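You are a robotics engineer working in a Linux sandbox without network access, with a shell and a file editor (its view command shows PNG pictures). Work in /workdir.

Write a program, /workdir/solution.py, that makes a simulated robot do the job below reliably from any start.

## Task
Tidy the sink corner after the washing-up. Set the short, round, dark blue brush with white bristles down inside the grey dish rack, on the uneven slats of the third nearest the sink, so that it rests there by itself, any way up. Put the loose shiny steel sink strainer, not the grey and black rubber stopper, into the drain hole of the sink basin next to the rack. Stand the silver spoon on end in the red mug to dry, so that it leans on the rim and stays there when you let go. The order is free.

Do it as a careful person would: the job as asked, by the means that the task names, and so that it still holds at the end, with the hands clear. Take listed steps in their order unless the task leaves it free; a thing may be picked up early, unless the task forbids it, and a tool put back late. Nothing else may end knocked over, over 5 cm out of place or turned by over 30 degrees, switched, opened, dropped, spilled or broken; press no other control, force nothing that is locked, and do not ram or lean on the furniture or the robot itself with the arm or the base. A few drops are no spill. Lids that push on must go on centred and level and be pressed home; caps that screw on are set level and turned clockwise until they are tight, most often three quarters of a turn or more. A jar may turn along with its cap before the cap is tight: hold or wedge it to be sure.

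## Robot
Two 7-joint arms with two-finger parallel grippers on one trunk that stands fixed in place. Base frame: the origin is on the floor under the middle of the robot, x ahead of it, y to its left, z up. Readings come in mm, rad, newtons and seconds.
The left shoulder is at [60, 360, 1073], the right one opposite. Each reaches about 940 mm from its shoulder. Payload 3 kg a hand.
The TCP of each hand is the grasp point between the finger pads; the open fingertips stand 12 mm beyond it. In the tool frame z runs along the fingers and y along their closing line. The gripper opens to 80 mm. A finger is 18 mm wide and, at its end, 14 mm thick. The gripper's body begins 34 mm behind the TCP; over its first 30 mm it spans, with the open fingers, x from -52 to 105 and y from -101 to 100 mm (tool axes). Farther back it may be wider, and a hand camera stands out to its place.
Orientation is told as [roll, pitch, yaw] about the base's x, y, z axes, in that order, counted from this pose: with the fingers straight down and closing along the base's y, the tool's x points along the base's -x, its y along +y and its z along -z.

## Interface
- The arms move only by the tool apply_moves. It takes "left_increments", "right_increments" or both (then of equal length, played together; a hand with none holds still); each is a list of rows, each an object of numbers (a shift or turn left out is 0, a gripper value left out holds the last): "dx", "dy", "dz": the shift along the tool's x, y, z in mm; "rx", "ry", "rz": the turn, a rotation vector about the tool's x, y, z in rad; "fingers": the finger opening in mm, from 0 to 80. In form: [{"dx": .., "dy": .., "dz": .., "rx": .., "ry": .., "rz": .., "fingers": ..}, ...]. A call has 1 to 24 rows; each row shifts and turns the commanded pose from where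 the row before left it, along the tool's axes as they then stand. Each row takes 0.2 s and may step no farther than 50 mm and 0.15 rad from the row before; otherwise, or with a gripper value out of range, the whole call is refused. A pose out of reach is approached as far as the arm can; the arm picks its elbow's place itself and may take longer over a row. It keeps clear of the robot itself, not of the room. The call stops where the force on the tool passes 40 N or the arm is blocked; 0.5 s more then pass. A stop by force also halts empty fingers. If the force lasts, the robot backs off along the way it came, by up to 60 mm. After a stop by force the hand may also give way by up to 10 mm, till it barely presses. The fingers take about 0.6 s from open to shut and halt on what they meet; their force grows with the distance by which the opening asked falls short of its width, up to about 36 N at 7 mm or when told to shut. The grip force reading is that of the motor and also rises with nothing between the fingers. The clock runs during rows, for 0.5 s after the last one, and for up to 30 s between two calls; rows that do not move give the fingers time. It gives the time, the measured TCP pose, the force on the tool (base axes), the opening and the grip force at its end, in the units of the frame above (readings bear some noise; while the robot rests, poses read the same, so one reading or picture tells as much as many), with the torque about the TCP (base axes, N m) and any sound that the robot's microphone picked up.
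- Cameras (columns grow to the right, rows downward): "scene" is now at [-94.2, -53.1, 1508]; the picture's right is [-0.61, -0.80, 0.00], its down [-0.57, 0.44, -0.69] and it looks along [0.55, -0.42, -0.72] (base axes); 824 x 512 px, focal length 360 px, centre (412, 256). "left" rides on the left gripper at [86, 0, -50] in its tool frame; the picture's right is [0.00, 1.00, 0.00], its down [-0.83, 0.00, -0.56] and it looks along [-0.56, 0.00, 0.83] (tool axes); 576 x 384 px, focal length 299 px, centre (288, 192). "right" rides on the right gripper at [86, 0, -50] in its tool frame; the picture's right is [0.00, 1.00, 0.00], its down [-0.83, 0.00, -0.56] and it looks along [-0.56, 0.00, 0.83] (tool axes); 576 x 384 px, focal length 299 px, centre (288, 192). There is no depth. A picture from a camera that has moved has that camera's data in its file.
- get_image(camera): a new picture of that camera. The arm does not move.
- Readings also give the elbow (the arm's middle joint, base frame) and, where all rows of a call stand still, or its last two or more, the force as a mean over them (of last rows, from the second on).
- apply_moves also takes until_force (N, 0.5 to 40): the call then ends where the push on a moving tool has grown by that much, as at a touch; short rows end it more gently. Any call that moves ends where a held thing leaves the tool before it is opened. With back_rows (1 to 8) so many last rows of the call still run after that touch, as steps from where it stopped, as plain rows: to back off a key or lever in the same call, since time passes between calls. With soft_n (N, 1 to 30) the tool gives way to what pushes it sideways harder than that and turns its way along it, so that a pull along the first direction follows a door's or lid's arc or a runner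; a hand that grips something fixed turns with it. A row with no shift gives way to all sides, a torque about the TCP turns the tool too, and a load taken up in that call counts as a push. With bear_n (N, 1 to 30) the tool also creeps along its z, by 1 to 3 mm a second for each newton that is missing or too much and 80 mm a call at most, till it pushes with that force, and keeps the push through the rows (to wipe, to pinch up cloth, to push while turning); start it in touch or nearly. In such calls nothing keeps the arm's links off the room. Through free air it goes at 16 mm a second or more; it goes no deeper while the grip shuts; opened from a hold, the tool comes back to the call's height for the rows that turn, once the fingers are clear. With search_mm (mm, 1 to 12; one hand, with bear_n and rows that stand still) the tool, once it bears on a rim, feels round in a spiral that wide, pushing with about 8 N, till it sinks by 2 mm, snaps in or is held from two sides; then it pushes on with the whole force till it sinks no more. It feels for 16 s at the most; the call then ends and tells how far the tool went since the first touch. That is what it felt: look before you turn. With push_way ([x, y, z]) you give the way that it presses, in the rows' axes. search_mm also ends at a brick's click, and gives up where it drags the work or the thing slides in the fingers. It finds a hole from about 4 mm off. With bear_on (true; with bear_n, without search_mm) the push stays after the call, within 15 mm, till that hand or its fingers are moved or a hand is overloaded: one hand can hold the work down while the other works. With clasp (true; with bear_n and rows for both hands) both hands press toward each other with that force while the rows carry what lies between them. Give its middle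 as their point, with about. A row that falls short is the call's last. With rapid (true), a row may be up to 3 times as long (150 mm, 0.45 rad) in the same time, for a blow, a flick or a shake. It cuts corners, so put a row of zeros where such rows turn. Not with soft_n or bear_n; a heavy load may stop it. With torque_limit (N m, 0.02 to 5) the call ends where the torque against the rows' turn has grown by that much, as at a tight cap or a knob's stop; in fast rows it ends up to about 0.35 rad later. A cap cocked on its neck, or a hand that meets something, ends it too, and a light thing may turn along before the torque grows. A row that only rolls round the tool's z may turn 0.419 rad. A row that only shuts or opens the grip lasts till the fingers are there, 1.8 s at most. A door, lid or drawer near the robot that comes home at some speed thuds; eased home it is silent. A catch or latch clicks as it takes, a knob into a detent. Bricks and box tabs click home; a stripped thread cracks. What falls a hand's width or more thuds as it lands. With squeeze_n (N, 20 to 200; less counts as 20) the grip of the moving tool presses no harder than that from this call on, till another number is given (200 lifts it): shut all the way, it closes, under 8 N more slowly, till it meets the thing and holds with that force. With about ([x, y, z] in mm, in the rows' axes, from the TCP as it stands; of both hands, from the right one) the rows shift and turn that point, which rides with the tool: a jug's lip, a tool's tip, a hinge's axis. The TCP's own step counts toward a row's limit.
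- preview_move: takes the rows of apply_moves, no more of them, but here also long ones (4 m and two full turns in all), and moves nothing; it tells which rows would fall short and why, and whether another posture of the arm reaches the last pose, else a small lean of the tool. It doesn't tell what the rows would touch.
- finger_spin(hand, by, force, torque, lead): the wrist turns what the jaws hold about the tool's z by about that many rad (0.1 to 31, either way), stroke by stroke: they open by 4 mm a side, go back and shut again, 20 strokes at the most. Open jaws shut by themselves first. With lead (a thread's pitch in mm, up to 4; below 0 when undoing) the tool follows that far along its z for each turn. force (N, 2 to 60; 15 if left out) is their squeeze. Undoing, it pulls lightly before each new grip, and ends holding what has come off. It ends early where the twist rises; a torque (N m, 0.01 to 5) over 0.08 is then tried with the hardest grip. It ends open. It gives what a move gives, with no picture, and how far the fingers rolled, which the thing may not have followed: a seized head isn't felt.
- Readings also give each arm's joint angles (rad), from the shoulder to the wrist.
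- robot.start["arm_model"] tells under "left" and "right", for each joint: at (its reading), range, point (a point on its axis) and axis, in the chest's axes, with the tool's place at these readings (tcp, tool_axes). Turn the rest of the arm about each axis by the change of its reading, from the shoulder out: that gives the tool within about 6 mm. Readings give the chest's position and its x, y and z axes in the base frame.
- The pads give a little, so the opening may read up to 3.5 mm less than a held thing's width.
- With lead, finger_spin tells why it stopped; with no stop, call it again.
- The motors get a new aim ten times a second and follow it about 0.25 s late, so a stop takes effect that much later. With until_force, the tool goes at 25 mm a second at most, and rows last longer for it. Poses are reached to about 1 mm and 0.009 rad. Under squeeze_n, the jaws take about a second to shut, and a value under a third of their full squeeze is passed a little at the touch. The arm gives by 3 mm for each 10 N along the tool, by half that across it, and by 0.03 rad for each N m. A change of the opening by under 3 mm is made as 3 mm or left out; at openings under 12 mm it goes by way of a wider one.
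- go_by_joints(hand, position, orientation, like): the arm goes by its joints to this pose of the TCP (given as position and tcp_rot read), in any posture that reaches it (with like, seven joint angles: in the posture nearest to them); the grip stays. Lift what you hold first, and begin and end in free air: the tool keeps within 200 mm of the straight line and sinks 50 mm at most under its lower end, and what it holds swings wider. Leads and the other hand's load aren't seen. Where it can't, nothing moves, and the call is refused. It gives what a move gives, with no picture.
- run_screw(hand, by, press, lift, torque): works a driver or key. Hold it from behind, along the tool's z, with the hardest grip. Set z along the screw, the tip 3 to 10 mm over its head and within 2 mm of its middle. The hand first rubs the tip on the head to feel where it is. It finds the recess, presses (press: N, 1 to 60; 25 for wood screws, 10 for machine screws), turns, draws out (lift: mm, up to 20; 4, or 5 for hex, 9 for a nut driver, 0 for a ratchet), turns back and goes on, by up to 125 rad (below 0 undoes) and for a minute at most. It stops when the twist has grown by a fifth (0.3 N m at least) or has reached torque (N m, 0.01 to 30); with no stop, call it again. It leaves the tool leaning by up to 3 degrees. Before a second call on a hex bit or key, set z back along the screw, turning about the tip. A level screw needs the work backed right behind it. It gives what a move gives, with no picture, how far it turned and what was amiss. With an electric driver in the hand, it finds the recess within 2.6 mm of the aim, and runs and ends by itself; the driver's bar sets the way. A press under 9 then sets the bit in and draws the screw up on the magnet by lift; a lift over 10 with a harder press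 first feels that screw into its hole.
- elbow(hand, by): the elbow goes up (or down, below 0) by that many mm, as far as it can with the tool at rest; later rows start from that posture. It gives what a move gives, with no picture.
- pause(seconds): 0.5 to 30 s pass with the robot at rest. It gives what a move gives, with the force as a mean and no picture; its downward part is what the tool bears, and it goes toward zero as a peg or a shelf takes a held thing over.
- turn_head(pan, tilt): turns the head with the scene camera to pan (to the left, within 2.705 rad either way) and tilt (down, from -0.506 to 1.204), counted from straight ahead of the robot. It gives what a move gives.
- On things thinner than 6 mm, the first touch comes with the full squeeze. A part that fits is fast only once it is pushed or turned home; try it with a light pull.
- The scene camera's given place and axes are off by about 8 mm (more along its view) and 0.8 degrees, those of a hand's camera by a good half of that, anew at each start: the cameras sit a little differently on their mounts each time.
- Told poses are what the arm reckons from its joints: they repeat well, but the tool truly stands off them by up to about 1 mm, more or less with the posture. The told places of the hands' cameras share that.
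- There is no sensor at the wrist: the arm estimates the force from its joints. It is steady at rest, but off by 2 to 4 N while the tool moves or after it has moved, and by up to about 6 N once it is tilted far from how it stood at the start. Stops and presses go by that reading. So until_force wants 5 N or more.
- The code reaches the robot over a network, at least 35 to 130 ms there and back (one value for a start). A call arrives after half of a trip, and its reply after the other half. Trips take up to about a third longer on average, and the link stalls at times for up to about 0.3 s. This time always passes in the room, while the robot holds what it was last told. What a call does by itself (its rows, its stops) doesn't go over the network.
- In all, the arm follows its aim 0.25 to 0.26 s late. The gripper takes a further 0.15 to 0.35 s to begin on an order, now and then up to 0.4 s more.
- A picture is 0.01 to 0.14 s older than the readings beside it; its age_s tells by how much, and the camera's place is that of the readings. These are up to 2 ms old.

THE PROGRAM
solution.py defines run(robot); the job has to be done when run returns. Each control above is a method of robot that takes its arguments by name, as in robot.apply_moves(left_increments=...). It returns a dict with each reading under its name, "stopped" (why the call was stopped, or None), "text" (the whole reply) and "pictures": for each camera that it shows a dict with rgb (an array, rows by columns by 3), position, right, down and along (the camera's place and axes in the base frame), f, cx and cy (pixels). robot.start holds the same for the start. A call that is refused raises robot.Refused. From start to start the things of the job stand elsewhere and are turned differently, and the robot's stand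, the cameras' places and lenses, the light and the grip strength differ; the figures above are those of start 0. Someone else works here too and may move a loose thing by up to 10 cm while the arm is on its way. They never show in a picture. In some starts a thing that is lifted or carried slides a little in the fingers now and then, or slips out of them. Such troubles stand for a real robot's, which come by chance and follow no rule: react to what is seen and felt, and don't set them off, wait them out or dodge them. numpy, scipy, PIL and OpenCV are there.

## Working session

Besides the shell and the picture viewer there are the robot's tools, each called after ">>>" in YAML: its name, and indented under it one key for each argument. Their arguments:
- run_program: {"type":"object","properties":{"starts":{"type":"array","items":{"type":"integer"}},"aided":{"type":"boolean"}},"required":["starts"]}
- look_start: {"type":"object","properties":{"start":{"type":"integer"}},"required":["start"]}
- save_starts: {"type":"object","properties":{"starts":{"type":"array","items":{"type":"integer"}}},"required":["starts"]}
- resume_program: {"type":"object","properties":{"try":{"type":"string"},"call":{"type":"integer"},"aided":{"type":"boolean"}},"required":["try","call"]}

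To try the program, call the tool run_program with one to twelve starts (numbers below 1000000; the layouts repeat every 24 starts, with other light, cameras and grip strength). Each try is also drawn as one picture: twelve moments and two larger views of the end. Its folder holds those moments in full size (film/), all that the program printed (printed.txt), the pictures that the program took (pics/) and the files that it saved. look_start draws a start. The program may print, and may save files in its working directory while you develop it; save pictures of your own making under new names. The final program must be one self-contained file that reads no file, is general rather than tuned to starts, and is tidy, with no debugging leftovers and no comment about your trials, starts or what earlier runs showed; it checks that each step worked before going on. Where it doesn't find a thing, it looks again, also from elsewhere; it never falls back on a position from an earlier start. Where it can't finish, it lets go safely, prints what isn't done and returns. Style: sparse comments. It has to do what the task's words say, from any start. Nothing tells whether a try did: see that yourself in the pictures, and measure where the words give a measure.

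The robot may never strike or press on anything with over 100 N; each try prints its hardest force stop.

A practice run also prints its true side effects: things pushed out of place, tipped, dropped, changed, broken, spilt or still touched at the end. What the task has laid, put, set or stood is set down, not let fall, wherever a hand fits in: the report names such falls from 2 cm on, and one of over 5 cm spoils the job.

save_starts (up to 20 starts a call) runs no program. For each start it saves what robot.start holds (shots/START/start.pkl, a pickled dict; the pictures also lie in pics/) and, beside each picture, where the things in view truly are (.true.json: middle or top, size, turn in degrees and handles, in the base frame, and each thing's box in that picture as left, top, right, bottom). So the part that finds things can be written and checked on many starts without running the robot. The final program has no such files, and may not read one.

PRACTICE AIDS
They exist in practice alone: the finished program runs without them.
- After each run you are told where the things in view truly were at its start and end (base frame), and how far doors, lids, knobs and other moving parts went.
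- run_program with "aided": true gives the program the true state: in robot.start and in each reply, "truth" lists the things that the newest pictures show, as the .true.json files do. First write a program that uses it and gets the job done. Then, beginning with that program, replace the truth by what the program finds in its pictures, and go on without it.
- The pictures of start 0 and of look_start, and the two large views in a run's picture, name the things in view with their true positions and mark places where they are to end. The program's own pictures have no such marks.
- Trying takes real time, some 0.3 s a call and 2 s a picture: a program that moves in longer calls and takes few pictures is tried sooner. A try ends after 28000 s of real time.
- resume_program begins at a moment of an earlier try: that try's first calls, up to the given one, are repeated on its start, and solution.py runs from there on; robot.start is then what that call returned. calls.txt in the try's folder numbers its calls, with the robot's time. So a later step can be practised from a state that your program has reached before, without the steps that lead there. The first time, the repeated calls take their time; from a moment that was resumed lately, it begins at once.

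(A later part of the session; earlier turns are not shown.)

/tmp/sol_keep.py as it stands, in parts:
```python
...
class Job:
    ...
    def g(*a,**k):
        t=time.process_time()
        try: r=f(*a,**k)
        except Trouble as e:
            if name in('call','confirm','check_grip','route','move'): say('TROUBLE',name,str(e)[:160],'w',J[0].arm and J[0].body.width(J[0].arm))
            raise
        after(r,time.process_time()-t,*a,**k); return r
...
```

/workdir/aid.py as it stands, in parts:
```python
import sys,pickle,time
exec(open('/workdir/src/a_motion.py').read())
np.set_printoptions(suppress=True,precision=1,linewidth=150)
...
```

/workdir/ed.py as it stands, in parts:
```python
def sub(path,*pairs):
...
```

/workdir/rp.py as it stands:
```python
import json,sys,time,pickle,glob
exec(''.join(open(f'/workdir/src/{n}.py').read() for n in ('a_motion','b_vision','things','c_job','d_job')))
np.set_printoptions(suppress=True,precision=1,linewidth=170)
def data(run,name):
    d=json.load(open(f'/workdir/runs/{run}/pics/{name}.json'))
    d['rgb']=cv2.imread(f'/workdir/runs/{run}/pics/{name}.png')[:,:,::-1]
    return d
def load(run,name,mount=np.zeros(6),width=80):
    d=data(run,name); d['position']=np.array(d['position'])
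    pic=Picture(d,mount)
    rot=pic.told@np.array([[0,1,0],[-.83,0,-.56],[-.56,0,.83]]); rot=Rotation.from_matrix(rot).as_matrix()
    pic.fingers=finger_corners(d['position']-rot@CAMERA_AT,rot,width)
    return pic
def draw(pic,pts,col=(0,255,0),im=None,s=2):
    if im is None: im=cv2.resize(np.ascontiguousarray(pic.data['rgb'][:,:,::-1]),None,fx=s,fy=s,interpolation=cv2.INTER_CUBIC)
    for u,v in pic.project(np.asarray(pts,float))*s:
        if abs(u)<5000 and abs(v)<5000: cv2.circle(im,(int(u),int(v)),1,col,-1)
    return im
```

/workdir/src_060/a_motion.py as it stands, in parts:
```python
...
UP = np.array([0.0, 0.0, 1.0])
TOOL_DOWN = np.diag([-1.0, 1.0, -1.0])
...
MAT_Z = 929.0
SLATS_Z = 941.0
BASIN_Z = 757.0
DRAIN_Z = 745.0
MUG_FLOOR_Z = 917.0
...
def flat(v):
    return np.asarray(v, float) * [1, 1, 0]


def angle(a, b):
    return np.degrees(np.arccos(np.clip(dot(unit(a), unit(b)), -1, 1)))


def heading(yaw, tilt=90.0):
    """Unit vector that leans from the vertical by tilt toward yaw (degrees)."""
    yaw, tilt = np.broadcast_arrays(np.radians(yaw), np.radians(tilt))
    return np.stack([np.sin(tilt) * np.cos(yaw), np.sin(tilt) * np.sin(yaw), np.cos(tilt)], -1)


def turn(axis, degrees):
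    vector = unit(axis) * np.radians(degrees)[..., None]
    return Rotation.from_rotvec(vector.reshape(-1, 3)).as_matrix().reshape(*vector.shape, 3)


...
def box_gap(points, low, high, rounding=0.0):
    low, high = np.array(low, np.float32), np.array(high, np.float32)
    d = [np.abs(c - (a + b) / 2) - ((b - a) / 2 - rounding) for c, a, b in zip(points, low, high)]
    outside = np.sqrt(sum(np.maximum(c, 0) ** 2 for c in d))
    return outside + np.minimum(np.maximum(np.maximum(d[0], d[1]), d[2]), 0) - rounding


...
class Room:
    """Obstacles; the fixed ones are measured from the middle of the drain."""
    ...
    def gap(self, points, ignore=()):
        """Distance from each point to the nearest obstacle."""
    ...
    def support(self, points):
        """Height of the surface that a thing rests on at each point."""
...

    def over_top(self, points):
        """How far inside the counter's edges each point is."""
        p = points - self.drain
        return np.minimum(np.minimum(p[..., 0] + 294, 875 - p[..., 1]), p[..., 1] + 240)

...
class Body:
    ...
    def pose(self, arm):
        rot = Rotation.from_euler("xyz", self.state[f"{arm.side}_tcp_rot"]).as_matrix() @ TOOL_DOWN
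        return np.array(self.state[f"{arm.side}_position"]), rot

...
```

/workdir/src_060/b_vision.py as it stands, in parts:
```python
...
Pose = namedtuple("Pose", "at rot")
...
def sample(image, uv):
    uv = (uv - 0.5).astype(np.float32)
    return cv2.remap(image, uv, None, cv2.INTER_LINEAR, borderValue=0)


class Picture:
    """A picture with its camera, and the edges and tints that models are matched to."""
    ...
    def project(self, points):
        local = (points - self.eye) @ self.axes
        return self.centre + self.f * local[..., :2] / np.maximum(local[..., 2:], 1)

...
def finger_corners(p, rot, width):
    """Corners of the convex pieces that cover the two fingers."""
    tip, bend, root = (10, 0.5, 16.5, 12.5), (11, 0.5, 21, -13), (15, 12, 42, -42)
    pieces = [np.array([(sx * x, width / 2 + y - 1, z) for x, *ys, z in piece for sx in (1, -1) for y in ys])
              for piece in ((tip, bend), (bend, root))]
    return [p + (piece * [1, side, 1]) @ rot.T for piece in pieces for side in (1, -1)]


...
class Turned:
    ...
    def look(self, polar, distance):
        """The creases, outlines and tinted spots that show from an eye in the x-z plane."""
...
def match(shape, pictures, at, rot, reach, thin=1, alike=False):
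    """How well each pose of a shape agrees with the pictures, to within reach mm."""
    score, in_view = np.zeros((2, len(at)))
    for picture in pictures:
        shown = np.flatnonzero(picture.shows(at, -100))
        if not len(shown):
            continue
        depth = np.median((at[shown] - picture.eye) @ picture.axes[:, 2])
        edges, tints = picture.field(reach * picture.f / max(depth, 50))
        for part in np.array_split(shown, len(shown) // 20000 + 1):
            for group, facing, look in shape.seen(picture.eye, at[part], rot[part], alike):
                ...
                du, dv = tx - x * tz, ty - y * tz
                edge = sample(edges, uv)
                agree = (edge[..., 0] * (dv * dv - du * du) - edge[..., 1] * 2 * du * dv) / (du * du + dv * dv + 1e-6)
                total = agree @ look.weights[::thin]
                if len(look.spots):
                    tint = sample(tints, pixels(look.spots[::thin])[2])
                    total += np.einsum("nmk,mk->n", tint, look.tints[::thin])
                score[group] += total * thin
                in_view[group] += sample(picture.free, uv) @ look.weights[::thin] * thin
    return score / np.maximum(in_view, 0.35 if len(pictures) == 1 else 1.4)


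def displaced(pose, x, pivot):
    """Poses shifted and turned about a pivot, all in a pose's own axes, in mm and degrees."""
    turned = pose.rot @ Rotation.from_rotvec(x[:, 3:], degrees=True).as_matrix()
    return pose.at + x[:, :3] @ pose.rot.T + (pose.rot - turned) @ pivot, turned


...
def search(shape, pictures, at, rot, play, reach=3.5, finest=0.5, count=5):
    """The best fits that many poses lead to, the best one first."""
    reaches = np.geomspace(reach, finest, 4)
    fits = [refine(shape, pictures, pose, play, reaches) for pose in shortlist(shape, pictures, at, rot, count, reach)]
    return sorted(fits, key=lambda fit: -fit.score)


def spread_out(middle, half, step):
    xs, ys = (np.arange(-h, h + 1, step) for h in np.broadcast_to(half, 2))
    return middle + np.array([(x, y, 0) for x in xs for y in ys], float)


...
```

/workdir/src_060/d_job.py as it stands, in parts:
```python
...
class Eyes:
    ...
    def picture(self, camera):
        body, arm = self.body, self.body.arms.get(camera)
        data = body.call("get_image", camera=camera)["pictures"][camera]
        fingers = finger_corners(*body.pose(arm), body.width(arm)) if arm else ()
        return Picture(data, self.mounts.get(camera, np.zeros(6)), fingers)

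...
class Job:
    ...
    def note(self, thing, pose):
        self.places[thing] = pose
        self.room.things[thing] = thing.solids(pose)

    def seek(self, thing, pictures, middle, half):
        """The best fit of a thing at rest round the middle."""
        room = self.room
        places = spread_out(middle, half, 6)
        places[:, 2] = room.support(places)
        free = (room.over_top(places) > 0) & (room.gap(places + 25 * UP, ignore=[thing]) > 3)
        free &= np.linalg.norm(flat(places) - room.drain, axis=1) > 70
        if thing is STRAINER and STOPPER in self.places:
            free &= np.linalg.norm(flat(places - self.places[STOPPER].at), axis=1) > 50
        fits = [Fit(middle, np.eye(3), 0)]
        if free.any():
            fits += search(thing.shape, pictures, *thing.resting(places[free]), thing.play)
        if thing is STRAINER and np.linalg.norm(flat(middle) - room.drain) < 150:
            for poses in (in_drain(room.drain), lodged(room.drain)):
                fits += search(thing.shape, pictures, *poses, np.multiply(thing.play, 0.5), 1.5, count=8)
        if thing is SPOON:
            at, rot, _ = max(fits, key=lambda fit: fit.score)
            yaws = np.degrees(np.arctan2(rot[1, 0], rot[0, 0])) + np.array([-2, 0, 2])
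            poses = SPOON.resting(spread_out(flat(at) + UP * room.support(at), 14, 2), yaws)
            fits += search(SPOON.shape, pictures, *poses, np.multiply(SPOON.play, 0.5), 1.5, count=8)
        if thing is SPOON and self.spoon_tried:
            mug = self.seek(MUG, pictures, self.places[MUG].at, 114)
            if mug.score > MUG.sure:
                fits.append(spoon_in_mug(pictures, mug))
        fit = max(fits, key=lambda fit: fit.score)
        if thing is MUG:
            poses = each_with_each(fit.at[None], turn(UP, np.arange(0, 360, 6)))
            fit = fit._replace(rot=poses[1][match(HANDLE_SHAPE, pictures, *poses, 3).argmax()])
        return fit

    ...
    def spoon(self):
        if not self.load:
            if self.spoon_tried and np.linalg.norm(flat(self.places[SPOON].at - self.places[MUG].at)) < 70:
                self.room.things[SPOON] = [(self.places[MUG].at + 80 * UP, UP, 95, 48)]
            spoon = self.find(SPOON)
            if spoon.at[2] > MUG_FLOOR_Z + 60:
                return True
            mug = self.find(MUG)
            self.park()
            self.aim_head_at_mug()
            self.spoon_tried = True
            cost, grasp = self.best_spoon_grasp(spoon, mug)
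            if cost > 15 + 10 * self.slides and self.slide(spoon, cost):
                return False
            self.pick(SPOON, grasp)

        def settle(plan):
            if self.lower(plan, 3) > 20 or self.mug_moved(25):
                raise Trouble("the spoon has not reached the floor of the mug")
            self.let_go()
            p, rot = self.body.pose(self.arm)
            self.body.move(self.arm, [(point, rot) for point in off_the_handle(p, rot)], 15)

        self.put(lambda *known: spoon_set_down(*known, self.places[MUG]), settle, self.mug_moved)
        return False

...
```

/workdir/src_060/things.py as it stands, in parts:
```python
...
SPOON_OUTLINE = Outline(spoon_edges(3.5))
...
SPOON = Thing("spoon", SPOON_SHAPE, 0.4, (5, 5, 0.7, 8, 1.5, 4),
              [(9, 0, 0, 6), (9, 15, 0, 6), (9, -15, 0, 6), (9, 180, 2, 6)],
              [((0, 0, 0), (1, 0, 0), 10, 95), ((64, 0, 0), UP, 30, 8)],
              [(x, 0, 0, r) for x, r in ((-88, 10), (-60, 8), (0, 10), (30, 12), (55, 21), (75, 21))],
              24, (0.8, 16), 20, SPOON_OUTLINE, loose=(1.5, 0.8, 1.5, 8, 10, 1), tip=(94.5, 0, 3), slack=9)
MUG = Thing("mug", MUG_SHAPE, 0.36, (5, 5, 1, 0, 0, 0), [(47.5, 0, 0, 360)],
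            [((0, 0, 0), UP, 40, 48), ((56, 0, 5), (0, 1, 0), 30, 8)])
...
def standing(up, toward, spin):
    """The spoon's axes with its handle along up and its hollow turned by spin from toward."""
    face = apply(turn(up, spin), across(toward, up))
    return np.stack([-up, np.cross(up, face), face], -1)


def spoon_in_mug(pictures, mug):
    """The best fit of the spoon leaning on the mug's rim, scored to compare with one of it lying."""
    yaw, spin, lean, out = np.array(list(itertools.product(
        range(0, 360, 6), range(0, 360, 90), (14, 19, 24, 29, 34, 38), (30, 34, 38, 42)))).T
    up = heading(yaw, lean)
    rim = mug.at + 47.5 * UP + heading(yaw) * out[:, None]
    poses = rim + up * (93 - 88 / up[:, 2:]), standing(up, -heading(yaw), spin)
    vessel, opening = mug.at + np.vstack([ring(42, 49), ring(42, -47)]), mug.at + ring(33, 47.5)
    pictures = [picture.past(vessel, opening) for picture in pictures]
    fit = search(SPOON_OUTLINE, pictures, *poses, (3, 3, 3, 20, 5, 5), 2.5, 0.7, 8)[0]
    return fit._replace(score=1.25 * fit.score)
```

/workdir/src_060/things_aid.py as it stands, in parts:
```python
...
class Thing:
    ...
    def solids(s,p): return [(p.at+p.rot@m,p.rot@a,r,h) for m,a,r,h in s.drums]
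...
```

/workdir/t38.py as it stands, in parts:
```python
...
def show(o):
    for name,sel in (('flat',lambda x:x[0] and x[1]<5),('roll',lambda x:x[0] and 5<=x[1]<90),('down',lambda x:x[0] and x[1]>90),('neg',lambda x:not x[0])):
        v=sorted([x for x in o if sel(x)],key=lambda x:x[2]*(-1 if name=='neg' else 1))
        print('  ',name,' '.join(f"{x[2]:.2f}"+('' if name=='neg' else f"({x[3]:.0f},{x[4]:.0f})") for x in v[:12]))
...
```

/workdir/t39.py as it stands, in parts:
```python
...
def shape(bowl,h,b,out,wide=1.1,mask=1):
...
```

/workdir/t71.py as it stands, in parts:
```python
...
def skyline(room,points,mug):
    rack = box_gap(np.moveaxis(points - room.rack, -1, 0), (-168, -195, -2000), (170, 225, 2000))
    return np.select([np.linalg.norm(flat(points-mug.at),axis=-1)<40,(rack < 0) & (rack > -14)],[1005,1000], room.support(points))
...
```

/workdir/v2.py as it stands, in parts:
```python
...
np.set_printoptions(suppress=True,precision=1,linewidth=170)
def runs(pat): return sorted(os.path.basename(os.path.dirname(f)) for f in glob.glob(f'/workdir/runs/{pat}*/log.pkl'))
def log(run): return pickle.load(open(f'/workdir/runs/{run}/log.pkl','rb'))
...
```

View /tmp/a.png

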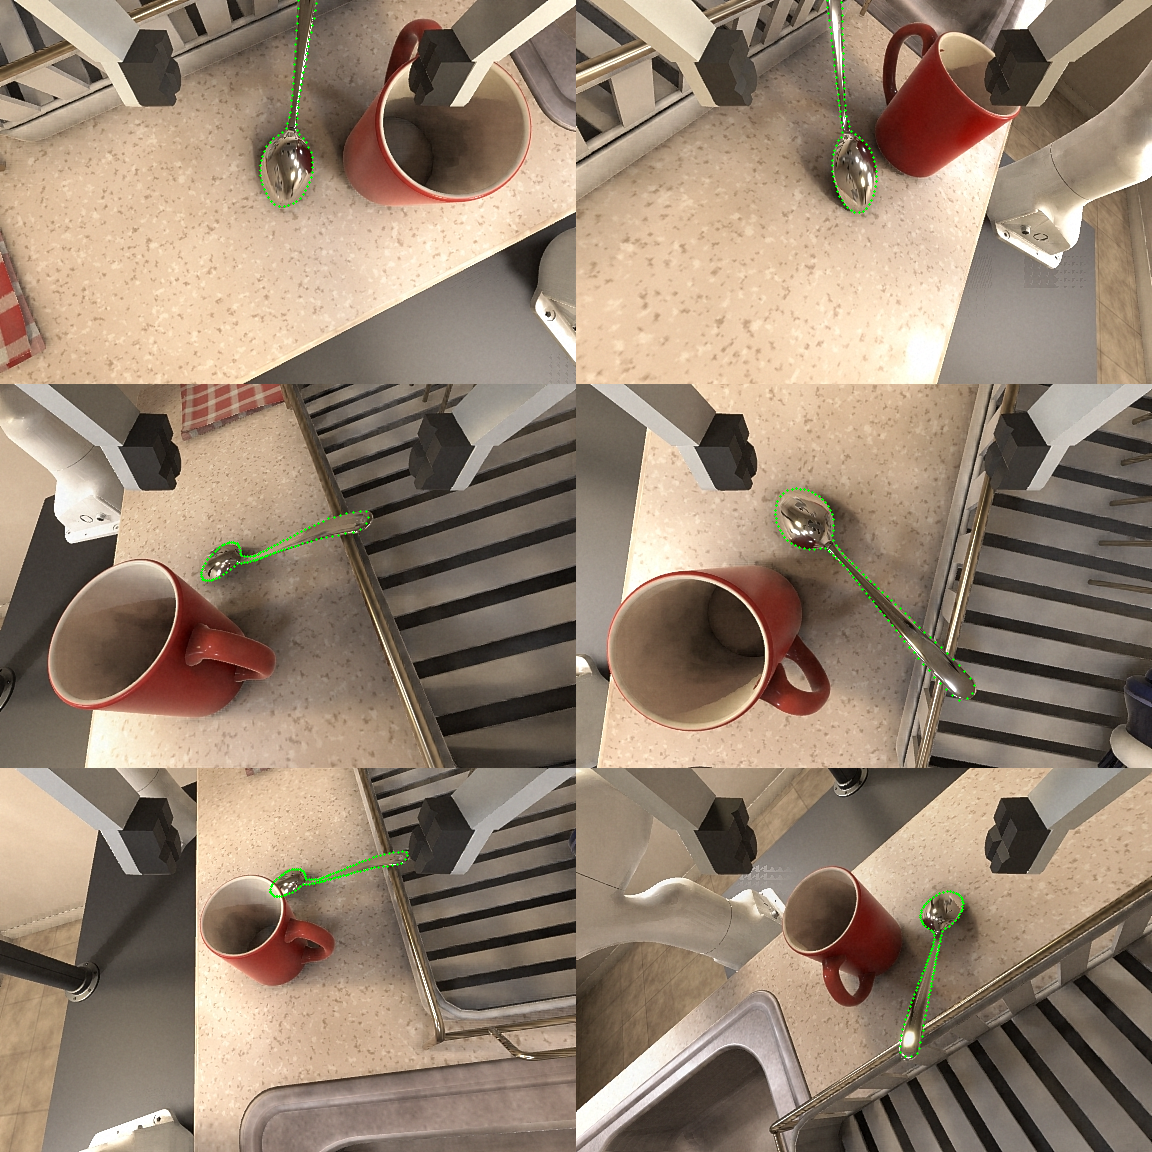

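```bash
cd /workdir && cat > /tmp/e2.py <<'EOF'
from ed import sub
sub('src/a_motion.py', ('SLATS_Z = 941.0\n', 'SLATS_Z = 941.0\nRAIL_Z = 1000.0\n'),
('''    def over_top(self, points):
''', '''    def skyline(self, points):
        """Height of the surface at each point, or of the rack's rail where that runs."""
        rack = box_gap(np.moveaxis(points - self.rack, -1, 0), (-168, -195, -2000), (170, 225, 2000))
        return np.where((rack < 0) & (rack > -14), RAIL_Z, self.support(points))

    def over_top(self, points):
'''))
s=open('src/c_job.py').read()
s=s.replace('''def spoon_in_mug(pictures, mug):
''','''def spoon_propped(pictures, room, feet, mug):
    """The best fit of the spoon with one end at one of the feet and the other up on something."""
    runs, poses = np.arange(20.0, 188, 4), []
    for yaw in range(0, 360, 3):
        under = feet[:, None] + np.outer(runs, heading(yaw))
        heights = np.where(np.linalg.norm(flat(under - mug.at), axis=2) < 40, mug.at[2] + 47.5, room.skyline(under))
        rises = np.minimum(heights - feet[:, 2:], np.sqrt(189 ** 2 - runs ** 2))
        lean = np.degrees(np.arctan2(runs, rises)).min(1)
        stays = (lean > 18) & (lean < 82)
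        up = heading(yaw, lean[stays])
        poses += [(feet[stays] + 2 * UP + 94.5 * up, standing(end * up, UP, spin) @ turn([0, 1, 0], 3.6))
                  for end in (1, -1) for spin in (0, 180)]
    fits = search(SPOON.shape, pictures, *map(np.concatenate, zip(*poses)), (4, 4, 4, 20, 3, 3))
    return [fit._replace(score=1.1 * fit.score) for fit in fits]


def spoon_in_mug(pictures, mug):
''')
open('src/c_job.py','w').write(s)
EOF
PYTHONPATH=/workdir python /tmp/e2.py; ls runs/*/log.pkl | sed 's/runs\///; s/\/log.pkl//' | tail -60 | tr '\n' ' '
cat > t72.py <<'EOF'
exec(open('rp.py').read())
import re
for run in sys.argv[1:]:
    try: L=pickle.load(open(f'runs/{run}/log.pkl','rb'))
    except Exception as e: continue
    txt=open(f'runs/{run}/dev.txt').read()
    room=Room(L['D']); rk=re.search(r'RACK \[.*?\] \[(.*?)\]',txt); room.rack=flat([float(v) for v in rk.group(1).split()])
    for mm in re.finditer(r'seek spoon \[(.*?)\] \[(.*?)\] tilt \S+ (\S+)',txt):
        ids=[int(v) for v in mm.group(1).split(',')]; E=[L['log'][i] for i in ids]
        if 'calibrate' in E[0]['tag'] or 'mug' not in E[-1]['places']: continue
        P=[]
        for e in E:
            st=e['state']; c=e['cam']; R=Rotation.from_euler('xyz',st[c+'_tcp_rot']).as_matrix()@TOOL_DOWN
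            P.append(Picture(e['pic'],e['mount'],finger_corners(np.array(st[c+'_position']),R,st[c+'_gripper_width'])))
        at=np.array([float(v) for v in mm.group(2).split()])+room.drain
        mug=Pose(*E[-1]['places']['mug']); room.things={MUG:MUG.solids(mug)}
        places=spread_out(at,114,6); places[:,2]=room.support(places)
        free=(room.over_top(places)>0)&(room.gap(places+25*UP,ignore=[SPOON])>3)
        f=spoon_propped(P,room,places[free],mug)
        print(run,ids,'was',mm.group(3),'z',at[2],'propped',round(float(f[0].score),2) if f else None,*((f[0].at-at,'pitch',round(90-angle(f[0].rot[:,0],UP))) if f else ()),flush=True)
EOF
python t72.py $(ls runs | grep "^04[23]_")
```

```text
032_start100 032_start101 032_start102 032_start107 032_start110 032_start111 033_start100 033_start101 033_start102 033_start107 033_start110 033_start119 034_start103 034_start104 034_start109 034_start110 034_start120 034_start121 034_start122 034_start123 034_start124 034_start125 034_start126 034_start127 036_start100 036_start112 036_start113 036_start115 036_start116 036_start123 039_start116 040_start123 041_start128 041_start129 041_start130 041_start131 041_start133 041_start135 042_start140 042_start141 042_start142 042_start143 042_start144 042_start145 042_start146 042_start147 042_start148 042_start149 042_start150 042_start158 043_start143 043_start144 043_start159 043_start160 043_start161 043_start162 043_start163 043_start165 047_start1026 047_start1028 Traceback (most recent call last):
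  File "/workdir/t72.py", line 19, in <module>
    f=spoon_propped(P,room,places[free],mug)
      ^^^^^^^^^^^^^
NameError: name 'spoon_propped' is not defined
```

```bash
cd /workdir && grep -n "def spoon_in_mug\|def standing" src/*.py && sed -i "s#src/c_job.py#src/things.py#g" /tmp/e2.py && sed -i '2,10d' /tmp/e2.py && head -4 /tmp/e2.py && PYTHONPATH=/workdir python /tmp/e2.py; grep -n "skyline\|RAIL_Z" src/*.py; python t72.py $(ls runs | grep "^04[23]_")
```

```text
src/things.py:142:def standing(up, toward, spin):
src/things.py:148:def spoon_in_mug(pictures, mug):
from ed import sub
s=open('src/things.py').read()
s=s.replace('''def spoon_in_mug(pictures, mug):
''','''def spoon_propped(pictures, room, feet, mug):
src/a_motion.py:24:RAIL_Z = 1000.0
src/a_motion.py:170:    def skyline(self, points):
src/a_motion.py:173:        return np.where((rack < 0) & (rack > -14), RAIL_Z, self.support(points))
src/things.py:153:        heights = np.where(np.linalg.norm(flat(under - mug.at), axis=2) < 40, mug.at[2] + 47.5, room.skyline(under))
042_start140 [30, 31] was 0.48 z 919.0 propped 0.26 [145.8  99.6  78.6] pitch -67
042_start140 [44, 45] was 0.39 z 982.0 propped 0.31 [101.8 -23.2 -62.6] pitch 10
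042_start140 [44, 45, 46, 47] was 0.41 z 991.0 propped 0.28 [ -17.8 -157.4  -73. ] pitch 15
042_start141 [34, 35] was 0.62 z 919.0 propped 0.23 [ 62.9 -64.8  39.1] pitch 27
042_start141 [49, 50] was 0.64 z 993.0 propped 0.28 [-24.5 -34.1 -18.4] pitch 32
042_start142 [35, 36] was 0.62 z 919.0 propped 0.33 [ 62.4 -44.1  44. ] pitch 27
042_start142 [42, 43] was 0.62 z 919.0 propped 0.24 [ 137.9 -196.1   43.8] pitch 26
042_start142 [54, 55] was 0.56 z 993.0 propped 0.31 [ -5.5  35.2 -18. ] pitch 50
042_start143 [37, 38] was 0.57 z 918.0 propped 0.29 [ 81.2 -27.1  34. ] pitch 28
042_start143 [51, 52] was 0.34 z 990.0 propped 0.4 [ -78.7 -131.5  -70.7] pitch 18
042_start143 [51, 52, 53, 54] was 0.35 z 991.0 propped 0.36 [ -79.9 -132.8  -75.1] pitch 5
042_start143 [53, 54, 55, 56] was 0.33 z 991.0 propped 0.36 [171.  -24.7 -16.1] pitch 38
042_start143 [55, 56, 57, 58] was 0.34 z 922.0 propped 0.32 [  60.  -122.4    8.2] pitch 2
042_start143 [59, 60] was 0.42 z 989.0 propped 0.36 [  95.  -103.1 -145.1] pitch 65
042_start143 [61, 62] was 0.38 z 993.0 propped 0.37 [165.4 -28.  -25.1] pitch 29
042_start143 [61, 62, 63, 64] was 0.33 z 993.0 propped 0.32 [ -72.8 -187.8  -74.6] pitch 11
042_start143 [63, 64, 65, 66] was 0.31 z 994.0 propped 0.28 [ -77.7 -101.3  -72.9] pitch 15
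042_start143 [67, 68] was 0.36 z 988.0 propped 0.4 [-19.2  49.4  29.3] pitch -82
042_start143 [69, 70] was 0.39 z 992.0 propped 0.35 [199.6 -46.3 -49.1] pitch 17
042_start143 [69, 70, 71, 72] was 0.4 z 992.0 propped 0.26 [197.8 -25.2 -28.1] pitch 15
042_start144 [34, 35] was 0.57 z 920.0 propped 0.48 [  -1.2 -121.8   82.8] pitch -66
042_start144 [46, 47] was 0.43 z 999.0 propped 0.41 [127.3 -75.6  -1.5] pitch 68
042_start144 [46, 47, 48, 49] was 0.39 z 1000.0 propped 0.33 [129.3 -80.5 -27.2] pitch 42
042_start145 [35, 36] was 0.65 z 918.0 propped 0.39 [107.3  37.9  47.5] pitch -37
042_start145 [47, 48] was 0.58 z 991.0 propped 0.45 [ -47.8 -208.6  -62.1] pitch 7
042_start146 [37, 38] was 0.58 z 917.0 propped 0.32 [78.  28.9 42.1] pitch 32
042_start146 [49, 50] was 0.47 z 993.0 propped 0.35 [185.5 -36.2 -63.6] pitch 22
042_start147 [34, 35] was 0.55 z 918.0 propped 0.53 [0.2 0.1 9.1] pitch -1
042_start147 [46, 47] was 0.51 z 994.0 propped 0.43 [125.  -96.7 -40.5] pitch 22
042_start148 [27, 28] was 0.67 z 919.0 propped 0.27 [114.4  -8.6  26.1] pitch 21
042_start148 [42, 43] was 0.44 z 992.0 propped 0.27 [-21.9 -41.6   3.2] pitch -57
042_start148 [42, 43, 44, 45] was 0.44 z 991.0 propped 0.33 [ 66.3 -71.8 -78.8] pitch 9
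042_start149 [37, 38] was 0.63 z 918.0 propped 0.28 [83.1 71.7 34.5] pitch -39
042_start149 [49, 50] was 0.48 z 991.0 propped 0.34 [ 183.  -105.9  -13.2] pitch 50
042_start150 [38, 39] was 0.64 z 917.0 propped 0.36 [   0.6 -110.8   54.1] pitch -31
042_start150 [50, 51] was 0.58 z 996.0 propped 0.49 [  16.4 -108.   -75.4] pitch 12
042_start158 [37, 38] was 0.62 z 921.0 propped 0.35 [101.   74.3  45. ] pitch 30
042_start158 [44, 45] was 0.65 z 918.0 propped 0.3 [161.4  17.1  41.6] pitch -49
042_start158 [58, 59] was 0.52 z 990.0 propped 0.35 [   5.  -199.8  -67.5] pitch 20
043_start143 [37, 38] was 0.6 z 918.0 propped 0.26 [102.3  -7.7  47.4] pitch 36
043_start143 [49, 50] was 0.47 z 989.0 propped 0.32 [-65.4 -86.8 -72.9] pitch 13
043_start144 [34, 35] was 0.54 z 918.0 propped 0.36 [   9.5 -138.2   68.2] pitch -68
043_start144 [41, 42] was 0.41 z 919.0 propped 0.3 [ 37.5 -23.9  51.6] pitch 27
043_start144 [41, 42, 43, 44] was 0.45 z 919.0 propped 0.24 [ 35.4 -52.4  50.6] pitch -41
043_start144 [55, 56] was 0.58 z 989.0 propped 0.26 [25.   6.7  6.3] pitch -71
043_start159 [34, 35] was 0.72 z 919.0 propped 0.43 [ -69.2 -106.2   74. ] pitch -69
043_start159 [46, 47] was 0.51 z 992.0 propped 0.32 [15.1  5.8 -2.9] pitch 71
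043_start160 [34, 35] was 0.54 z 919.0 propped 0.32 [ 57.7 102.7  38.7] pitch -30
043_start160 [49, 50] was 0.5 z 992.0 propped 0.39 [ -18.8 -153.8  -74.8] pitch 6
043_start161 [34, 35] was 0.58 z 919.0 propped 0.32 [ -29.2 -105.2   44.4] pitch -36
043_start161 [44, 45] was 0.65 z 919.0 propped 0.35 [  -3.5 -111.7   45.9] pitch -31
043_start161 [60, 61] was 0.51 z 991.0 propped 0.38 [ -12.9 -186.6  -69.3] pitch 20
043_start162 [34, 35] was 0.5 z 919.0 propped 0.35 [ 68.5 108.3  16.8] pitch -6
043_start162 [53, 54] was 0.5 z 992.0 propped 0.33 [157.6 -17.5 -29.5] pitch 26
043_start163 [31, 32] was 0.61 z 919.0 propped 0.3 [64.4 97.6 34.1] pitch -35
043_start163 [42, 43] was 0.47 z 919.0 propped 0.33 [-19.6 -77.4  80. ] pitch -67
043_start163 [49, 50] was 0.62 z 919.0 propped 0.39 [ 33.4 -68.2 116.9] pitch -62
043_start163 [49, 50, 51, 52] was 0.57 z 919.0 propped 0.34 [  36.1 -121.9  119.6] pitch -64
043_start163 [58, 59] was 0.55 z 918.0 propped 0.36 [ 53.7 100.7  48.5] pitch -30
043_start163 [70, 71] was 0.49 z 992.0 propped 0.38 [102.7 -51.9  18.9] pitch -74
043_start165 [34, 35] was 0.52 z 920.0 propped 0.24 [ 68.7 -70.2  38.8] pitch 24
043_start165 [44, 45] was 0.5 z 920.0 propped 0.33 [23.2 33.4 16.2] pitch -9
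043_start165 [44, 45, 46, 47] was 0.53 z 919.0 propped 0.25 [22.7 29.8 16.7] pitch -14
043_start165 [58, 59] was 0.56 z 919.0 propped 0.34 [ 65.  -41.7  40.4] pitch 29
043_start165 [72, 73] was 0.49 z 991.0 propped 0.38 [136.3 -62.6 -18.3] pitch 41
```

```bash
cd /workdir && cat > mkset.py <<'EOF'
exec(open('rp.py').read())
import re
S=[]
for run in sys.argv[2:]:
    try: L=pickle.load(open(f'runs/{run}/log.pkl','rb'))
    except Exception as e: continue
    txt=open(f'runs/{run}/dev.txt').read()
    room=Room(L['D']); rk=re.search(r'RACK \[.*?\] \[(.*?)\]',txt); rack=flat([float(v) for v in rk.group(1).split()])
    for mm in re.finditer(r'seek spoon \[(.*?)\] \[(.*?)\] tilt \S+ (\S+)',txt):
        ids=[int(v) for v in mm.group(1).split(',')]; E=[L['log'][i] for i in ids]
        if 'calibrate' in E[0]['tag'] or 'mug' not in E[-1]['places']: continue
        P=[]
        for e in E:
            st=e['state']; c=e['cam']; R=Rotation.from_euler('xyz',st[c+'_tcp_rot']).as_matrix()@TOOL_DOWN
            P.append((e['pic'],e['mount'],finger_corners(np.array(st[c+'_position']),R,st[c+'_gripper_width'])))
        at=np.array([float(v) for v in mm.group(2).split()])+room.drain
        S.append(dict(name=f'{run}{ids}',P=P,drain=L['D'],rack=rack,at=at,mug=E[-1]['places']['mug'],was=float(mm.group(3)),true=E[-1]['known'].get('spoon')))
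pickle.dump(S,open(sys.argv[1],'wb')); print(len(S))
EOF
python mkset.py /tmp/neg.pkl $(ls runs | grep "^04[23]_")
cat > t73.py <<'EOF'
exec(open('rp.py').read())
S=pickle.load(open('/tmp/neg.pkl','rb')); ims=[]
for s in S:
    if s['name'] not in ('042_start144[34, 35]','042_start150[50, 51]','042_start145[47, 48]','042_start147[46, 47]','043_start159[34, 35]','042_start143[51, 52]'): continue
    room=Room(s['drain']); room.rack=s['rack']; mug=Pose(*s['mug']); room.things={MUG:MUG.solids(mug)}
    P=[Picture(*p) for p in s['P']]
    places=spread_out(s['at'],114,6); places[:,2]=room.support(places)
    free=(room.over_top(places)>0)&(room.gap(places+25*UP,ignore=[SPOON])>3)
    f=spoon_propped(P,room,places[free],mug)[0]; print(s['name'],f.score)
    ims+=[cv2.resize(draw(p,f.at+SPOON_OUTLINE.look.points@f.rot.T,s=1)[::-1,::-1],None,fx=.75,fy=.75,interpolation=cv2.INTER_AREA) for p in P]
cv2.imwrite('/tmp/a.png',np.vstack([np.hstack(ims[i:i+4]) for i in (0,4,8)]))
EOF
python t73.py
```

```text
65
042_start143[51, 52] 0.40259567707228705
042_start144[34, 35] 0.4756012523821147
042_start145[47, 48] 0.44598633052848197
042_start147[46, 47] 0.43242553288711316
042_start150[50, 51] 0.4833340137148778
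043_start159[34, 35] 0.4305438675380038
```

View /tmp/a.png

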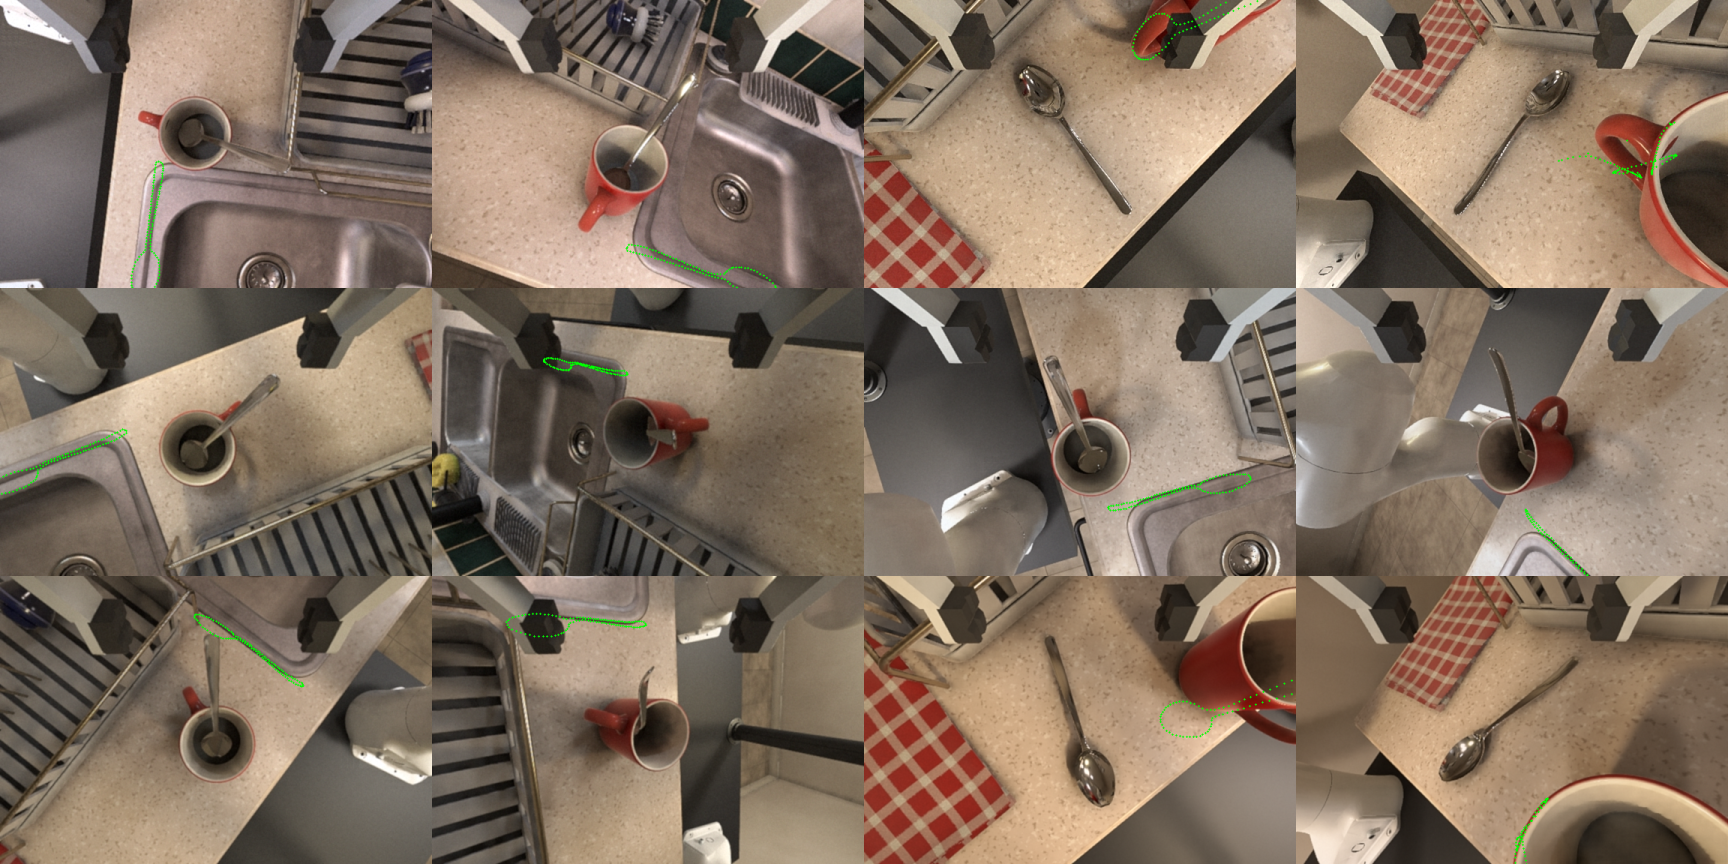

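```bash
cd /workdir && sed -i 's/stays = (lean > 18) \& (lean < 82)/stays = (lean > 20) \& (lean < 68)/' src/things.py && cat > t74.py <<'EOF'
exec(open('rp.py').read())
S=pickle.load(open('/tmp/neg.pkl','rb'))
run='060_start1062'; m=pickle.load(open('/tmp/m1062.pkl','rb'))
names=[f.split('/')[-1][:3] for f in sorted(glob.glob(f'runs/{run}/pics/*_right.png'))]
names=[n for n in names if n>='402']; true=np.array([394,-65,960.])
T=[]
for k,n in [(k,2) for k in range(0,18,2)]+[(k,4) for k in range(0,16,2)]:
    P=[load(run,x+'_right',m) for x in names[k:k+n]]
    T.append(dict(name=f'TRUE{names[k:k+n]}',P=[(p.data,m,p.fingers) for p in P],drain=np.array([508,-499,0.]),rack=np.array([614.4,-38.9,0]),at=true,mug=(np.array([323,-116,957.5]),turn(UP,-23.)),was=0))
out=[]
for s in T+S:
    room=Room(s['drain']); room.rack=s['rack']; mug=Pose(*s['mug']); room.things={MUG:MUG.solids(mug)}
    P=[Picture(*p) for p in s['P']]
    places=spread_out(s['at'],114,6); places[:,2]=room.support(places)
    free=(room.over_top(places)>0)&(room.gap(places+25*UP,ignore=[SPOON])>3)
    fs=spoon_propped(P,room,places[free],mug)
    def share(f): return np.mean([sample(p.free,p.project(f.at+SPOON_OUTLINE.look.points@f.rot.T)[None])[0]@SPOON_OUTLINE.look.weights for p in P])
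    def each(f): return [float(match(SPOON.shape,[p],f.at[None],f.rot[None],.5)[0]) for p in P]
    f=fs[0]
    print(s['name'][:34],'was',s['was'],'prop',round(float(f.score),2),'share',round(share(f),2),'best*share',round(max(g.score*share(g) for g in fs),2),np.array(each(f))*100,round(np.linalg.norm(f.at-s['at'])),flush=True)
EOF
python t74.py | awk '/TRUE/ || $0 ~ /prop 0\.(3[3-9]|4|5)/'
```

```text
TRUE['402', '405'] was 0 prop 0.51 share 0.88 best*share 0.45 [49. 44.] 2
TRUE['410', '414'] was 0 prop 0.42 share 1.0 best*share 0.42 [37.1 40.1] 0
TRUE['418', '420'] was 0 prop 0.4 share 1.0 best*share 0.4 [28.6 43.6] 3
TRUE['423', '426'] was 0 prop 0.46 share 0.7 best*share 0.32 [51.3 41.4] 5
TRUE['429', '432'] was 0 prop 0.52 share 0.93 best*share 0.48 [43.8 50.8] 1
TRUE['434', '438'] was 0 prop 0.51 share 0.68 best*share 0.35 [49.2 52.3] 0
TRUE['440', '443'] was 0 prop 0.47 share 1.0 best*share 0.47 [47.7 37. ] 1
TRUE['447', '450'] was 0 prop 0.46 share 1.0 best*share 0.46 [39.3 44.6] 2
TRUE['452', '454'] was 0 prop 0.45 share 1.0 best*share 0.45 [44.3 38.1] 2
TRUE['402', '405', '410', '414'] was 0 prop 0.47 share 0.94 best*share 0.44 [54.2 42.8 35.9 39.1] 0
TRUE['410', '414', '418', '420'] was 0 prop 0.39 share 1.0 best*share 0.39 [32.4 40.7 26.2 42.5] 2
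TRUE['418', '420', '423', '426'] was 0 prop 0.44 share 0.84 best*share 0.37 [28.1 44.  51.8 43.1] 3
TRUE['423', '426', '429', '432'] was 0 prop 0.5 share 0.8 best*share 0.4 [49.  37.3 43.3 51.1] 1
TRUE['429', '432', '434', '438'] was 0 prop 0.53 share 0.81 best*share 0.43 [42.8 51.5 42.  54.2] 1
TRUE['434', '438', '440', '443'] was 0 prop 0.49 share 0.84 best*share 0.42 [45.6 51.6 47.2 37. ] 1
TRUE['440', '443', '447', '450'] was 0 prop 0.46 share 1.0 best*share 0.46 [47.1 36.2 40.4 43.6] 2
TRUE['447', '450', '452', '454'] was 0 prop 0.45 share 1.0 best*share 0.45 [39.4 42.3 42.9 40.2] 2
042_start143[53, 54, 55, 56] was 0.33 prop 0.36 share 0.64 best*share 0.23 [24.9 47.4 34.8 30.6] 174
042_start143[59, 60] was 0.42 prop 0.36 share 0.84 best*share 0.3 [48.8 10.1] 201
042_start143[61, 62] was 0.38 prop 0.37 share 0.59 best*share 0.31 [37.8 33.7] 170
042_start143[63, 64, 65, 66] was 0.31 prop 0.33 share 0.77 best*share 0.25 [12.6 39.9 28.  43.8] 131
042_start143[67, 68] was 0.36 prop 0.35 share 0.67 best*share 0.23 [40.3 32.4] 57
042_start144[34, 35] was 0.57 prop 0.48 share 0.74 best*share 0.36 [36.5 46.8] 146
042_start144[46, 47] was 0.43 prop 0.4 share 0.74 best*share 0.29 [45.9 21.2] 145
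042_start144[46, 47, 48, 49] was 0.39 prop 0.33 share 0.55 best*share 0.18 [45.6 18.8 13.6 39.4] 147
042_start145[35, 36] was 0.65 prop 0.39 share 0.79 best*share 0.31 [40.2 31.1] 123
042_start147[46, 47] was 0.51 prop 0.44 share 0.6 best*share 0.28 [45.3 31.7] 166
042_start149[49, 50] was 0.48 prop 0.33 share 0.61 best*share 0.33 [40.5 28. ] 212
042_start150[38, 39] was 0.64 prop 0.35 share 0.8 best*share 0.29 [34.6 30.5] 123
042_start150[50, 51] was 0.58 prop 0.34 share 0.65 best*share 0.29 [35.9 20.1] 122
042_start158[37, 38] was 0.62 prop 0.35 share 0.69 best*share 0.28 [38.5 25.5] 133
043_start144[34, 35] was 0.54 prop 0.35 share 0.84 best*share 0.29 [37.7 26.5] 115
043_start159[34, 35] was 0.72 prop 0.43 share 0.81 best*share 0.35 [12.7 66.9] 147
043_start161[34, 35] was 0.58 prop 0.33 share 0.77 best*share 0.26 [40.4 21.3] 119
043_start161[44, 45] was 0.65 prop 0.36 share 0.78 best*share 0.28 [31.6 34.3] 112
043_start161[60, 61] was 0.51 prop 0.33 share 0.96 best*share 0.32 [42.7 18.9] 94
043_start162[53, 54] was 0.5 prop 0.33 share 0.61 best*share 0.33 [30.  38.1] 161
043_start163[42, 43] was 0.47 prop 0.33 share 0.75 best*share 0.31 [16.1 40.2] 114
043_start163[49, 50] was 0.62 prop 0.38 share 0.73 best*share 0.28 [29.7 45.4] 107
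043_start163[49, 50, 51, 52] was 0.57 prop 0.34 share 0.72 best*share 0.26 [35.2 29.1 45.2  7.3] 175
043_start163[58, 59] was 0.55 prop 0.35 share 0.8 best*share 0.28 [41.1 23.9] 124
043_start163[70, 71] was 0.49 prop 0.41 share 0.75 best*share 0.35 [38.5 36.4] 172
043_start165[44, 45] was 0.5 prop 0.33 share 0.78 best*share 0.26 [23.3 40.4] 52
043_start165[58, 59] was 0.56 prop 0.34 share 0.69 best*share 0.23 [30.  30.8] 87
043_start165[72, 73] was 0.49 prop 0.38 share 0.69 best*share 0.26 [39.5 27.6] 156
```

```bash
cd /workdir && cat > /tmp/e3.py <<'EOF'
from ed import sub
sub('src/things.py', ('''    return [fit._replace(score=1.1 * fit.score) for fit in fits]
''','''    return [fit._replace(score=1.15 * fit.score * in_view(SPOON.shape, pictures, fit)) for fit in fits]
'''),('''    """The best fit of the spoon with one end at one of the feet and the other up on something."""''',
'''    """Fits of the spoon with one end at one of the feet and the other up on the rail, the mug or a wall."""'''))
sub('src/b_vision.py', ('''def displaced(pose, x, pivot):
''','''def in_view(shape, pictures, pose):
    """The share of an outline that the pictures show."""
    points = pose.at + shape.look.points @ pose.rot.T
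    return np.mean([sample(picture.free, picture.project(points[None])) @ shape.look.weights for picture in pictures])


def displaced(pose, x, pivot):
'''),('score, in_view = np.zeros','score, cover = np.zeros'),('in_view[group] +=','cover[group] +='),('np.maximum(in_view, 0.35','np.maximum(cover, 0.35'))
sub('src/d_job.py', ('''            if mug.score > MUG.sure:
                fits.append(spoon_in_mug(pictures, mug))
''','''            if mug.score > MUG.sure:
                fits.append(spoon_in_mug(pictures, mug))
                if np.linalg.norm(mug.at - self.places[MUG].at) > 8:
                    self.note(MUG, mug)
            if max(fit.score for fit in fits) < 1.1 * SPOON.sure:
                fits += spoon_propped(pictures, room, places[free], self.places[MUG])
'''),('''            if spoon.at[2] > MUG_FLOOR_Z + 60:
                return True
''','''            tip = spoon.at + spoon.rot @ SPOON.tip
            if spoon.at[2] > MUG_FLOOR_Z + 60 and np.linalg.norm(flat(tip - self.places[MUG].at)) < 40:
                return True
'''))
EOF
PYTHONPATH=/workdir python /tmp/e3.py; grep -n "def spoon_propped" -A18 src/things.py
```

```text
148:def spoon_propped(pictures, room, feet, mug):
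149-    """Fits of the spoon with one end at one of the feet and the other up on the rail, the mug or a wall."""
150-    runs, poses = np.arange(20.0, 188, 4), []
151-    for yaw in range(0, 360, 3):
152-        under = feet[:, None] + np.outer(runs, heading(yaw))
153-        heights = np.where(np.linalg.norm(flat(under - mug.at), axis=2) < 40, mug.at[2] + 47.5, room.skyline(under))
154-        rises = np.minimum(heights - feet[:, 2:], np.sqrt(189 ** 2 - runs ** 2))
155-        lean = np.degrees(np.arctan2(runs, rises)).min(1)
156-        stays = (lean > 20) & (lean < 68)
157-        up = heading(yaw, lean[stays])
158-        poses += [(feet[stays] + 2 * UP + 94.5 * up, standing(end * up, UP, spin) @ turn([0, 1, 0], 3.6))
159-                  for end in (1, -1) for spin in (0, 180)]
160-    fits = search(SPOON.shape, pictures, *map(np.concatenate, zip(*poses)), (4, 4, 4, 20, 3, 3))
161-    return [fit._replace(score=1.15 * fit.score * in_view(SPOON.shape, pictures, fit)) for fit in fits]
162-
163-
164-def spoon_in_mug(pictures, mug):
165-    """The best fit of the spoon leaning on the mug's rim, scored to compare with one of it lying."""
166-    yaw, spin, lean, out = np.array(list(itertools.product(
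```

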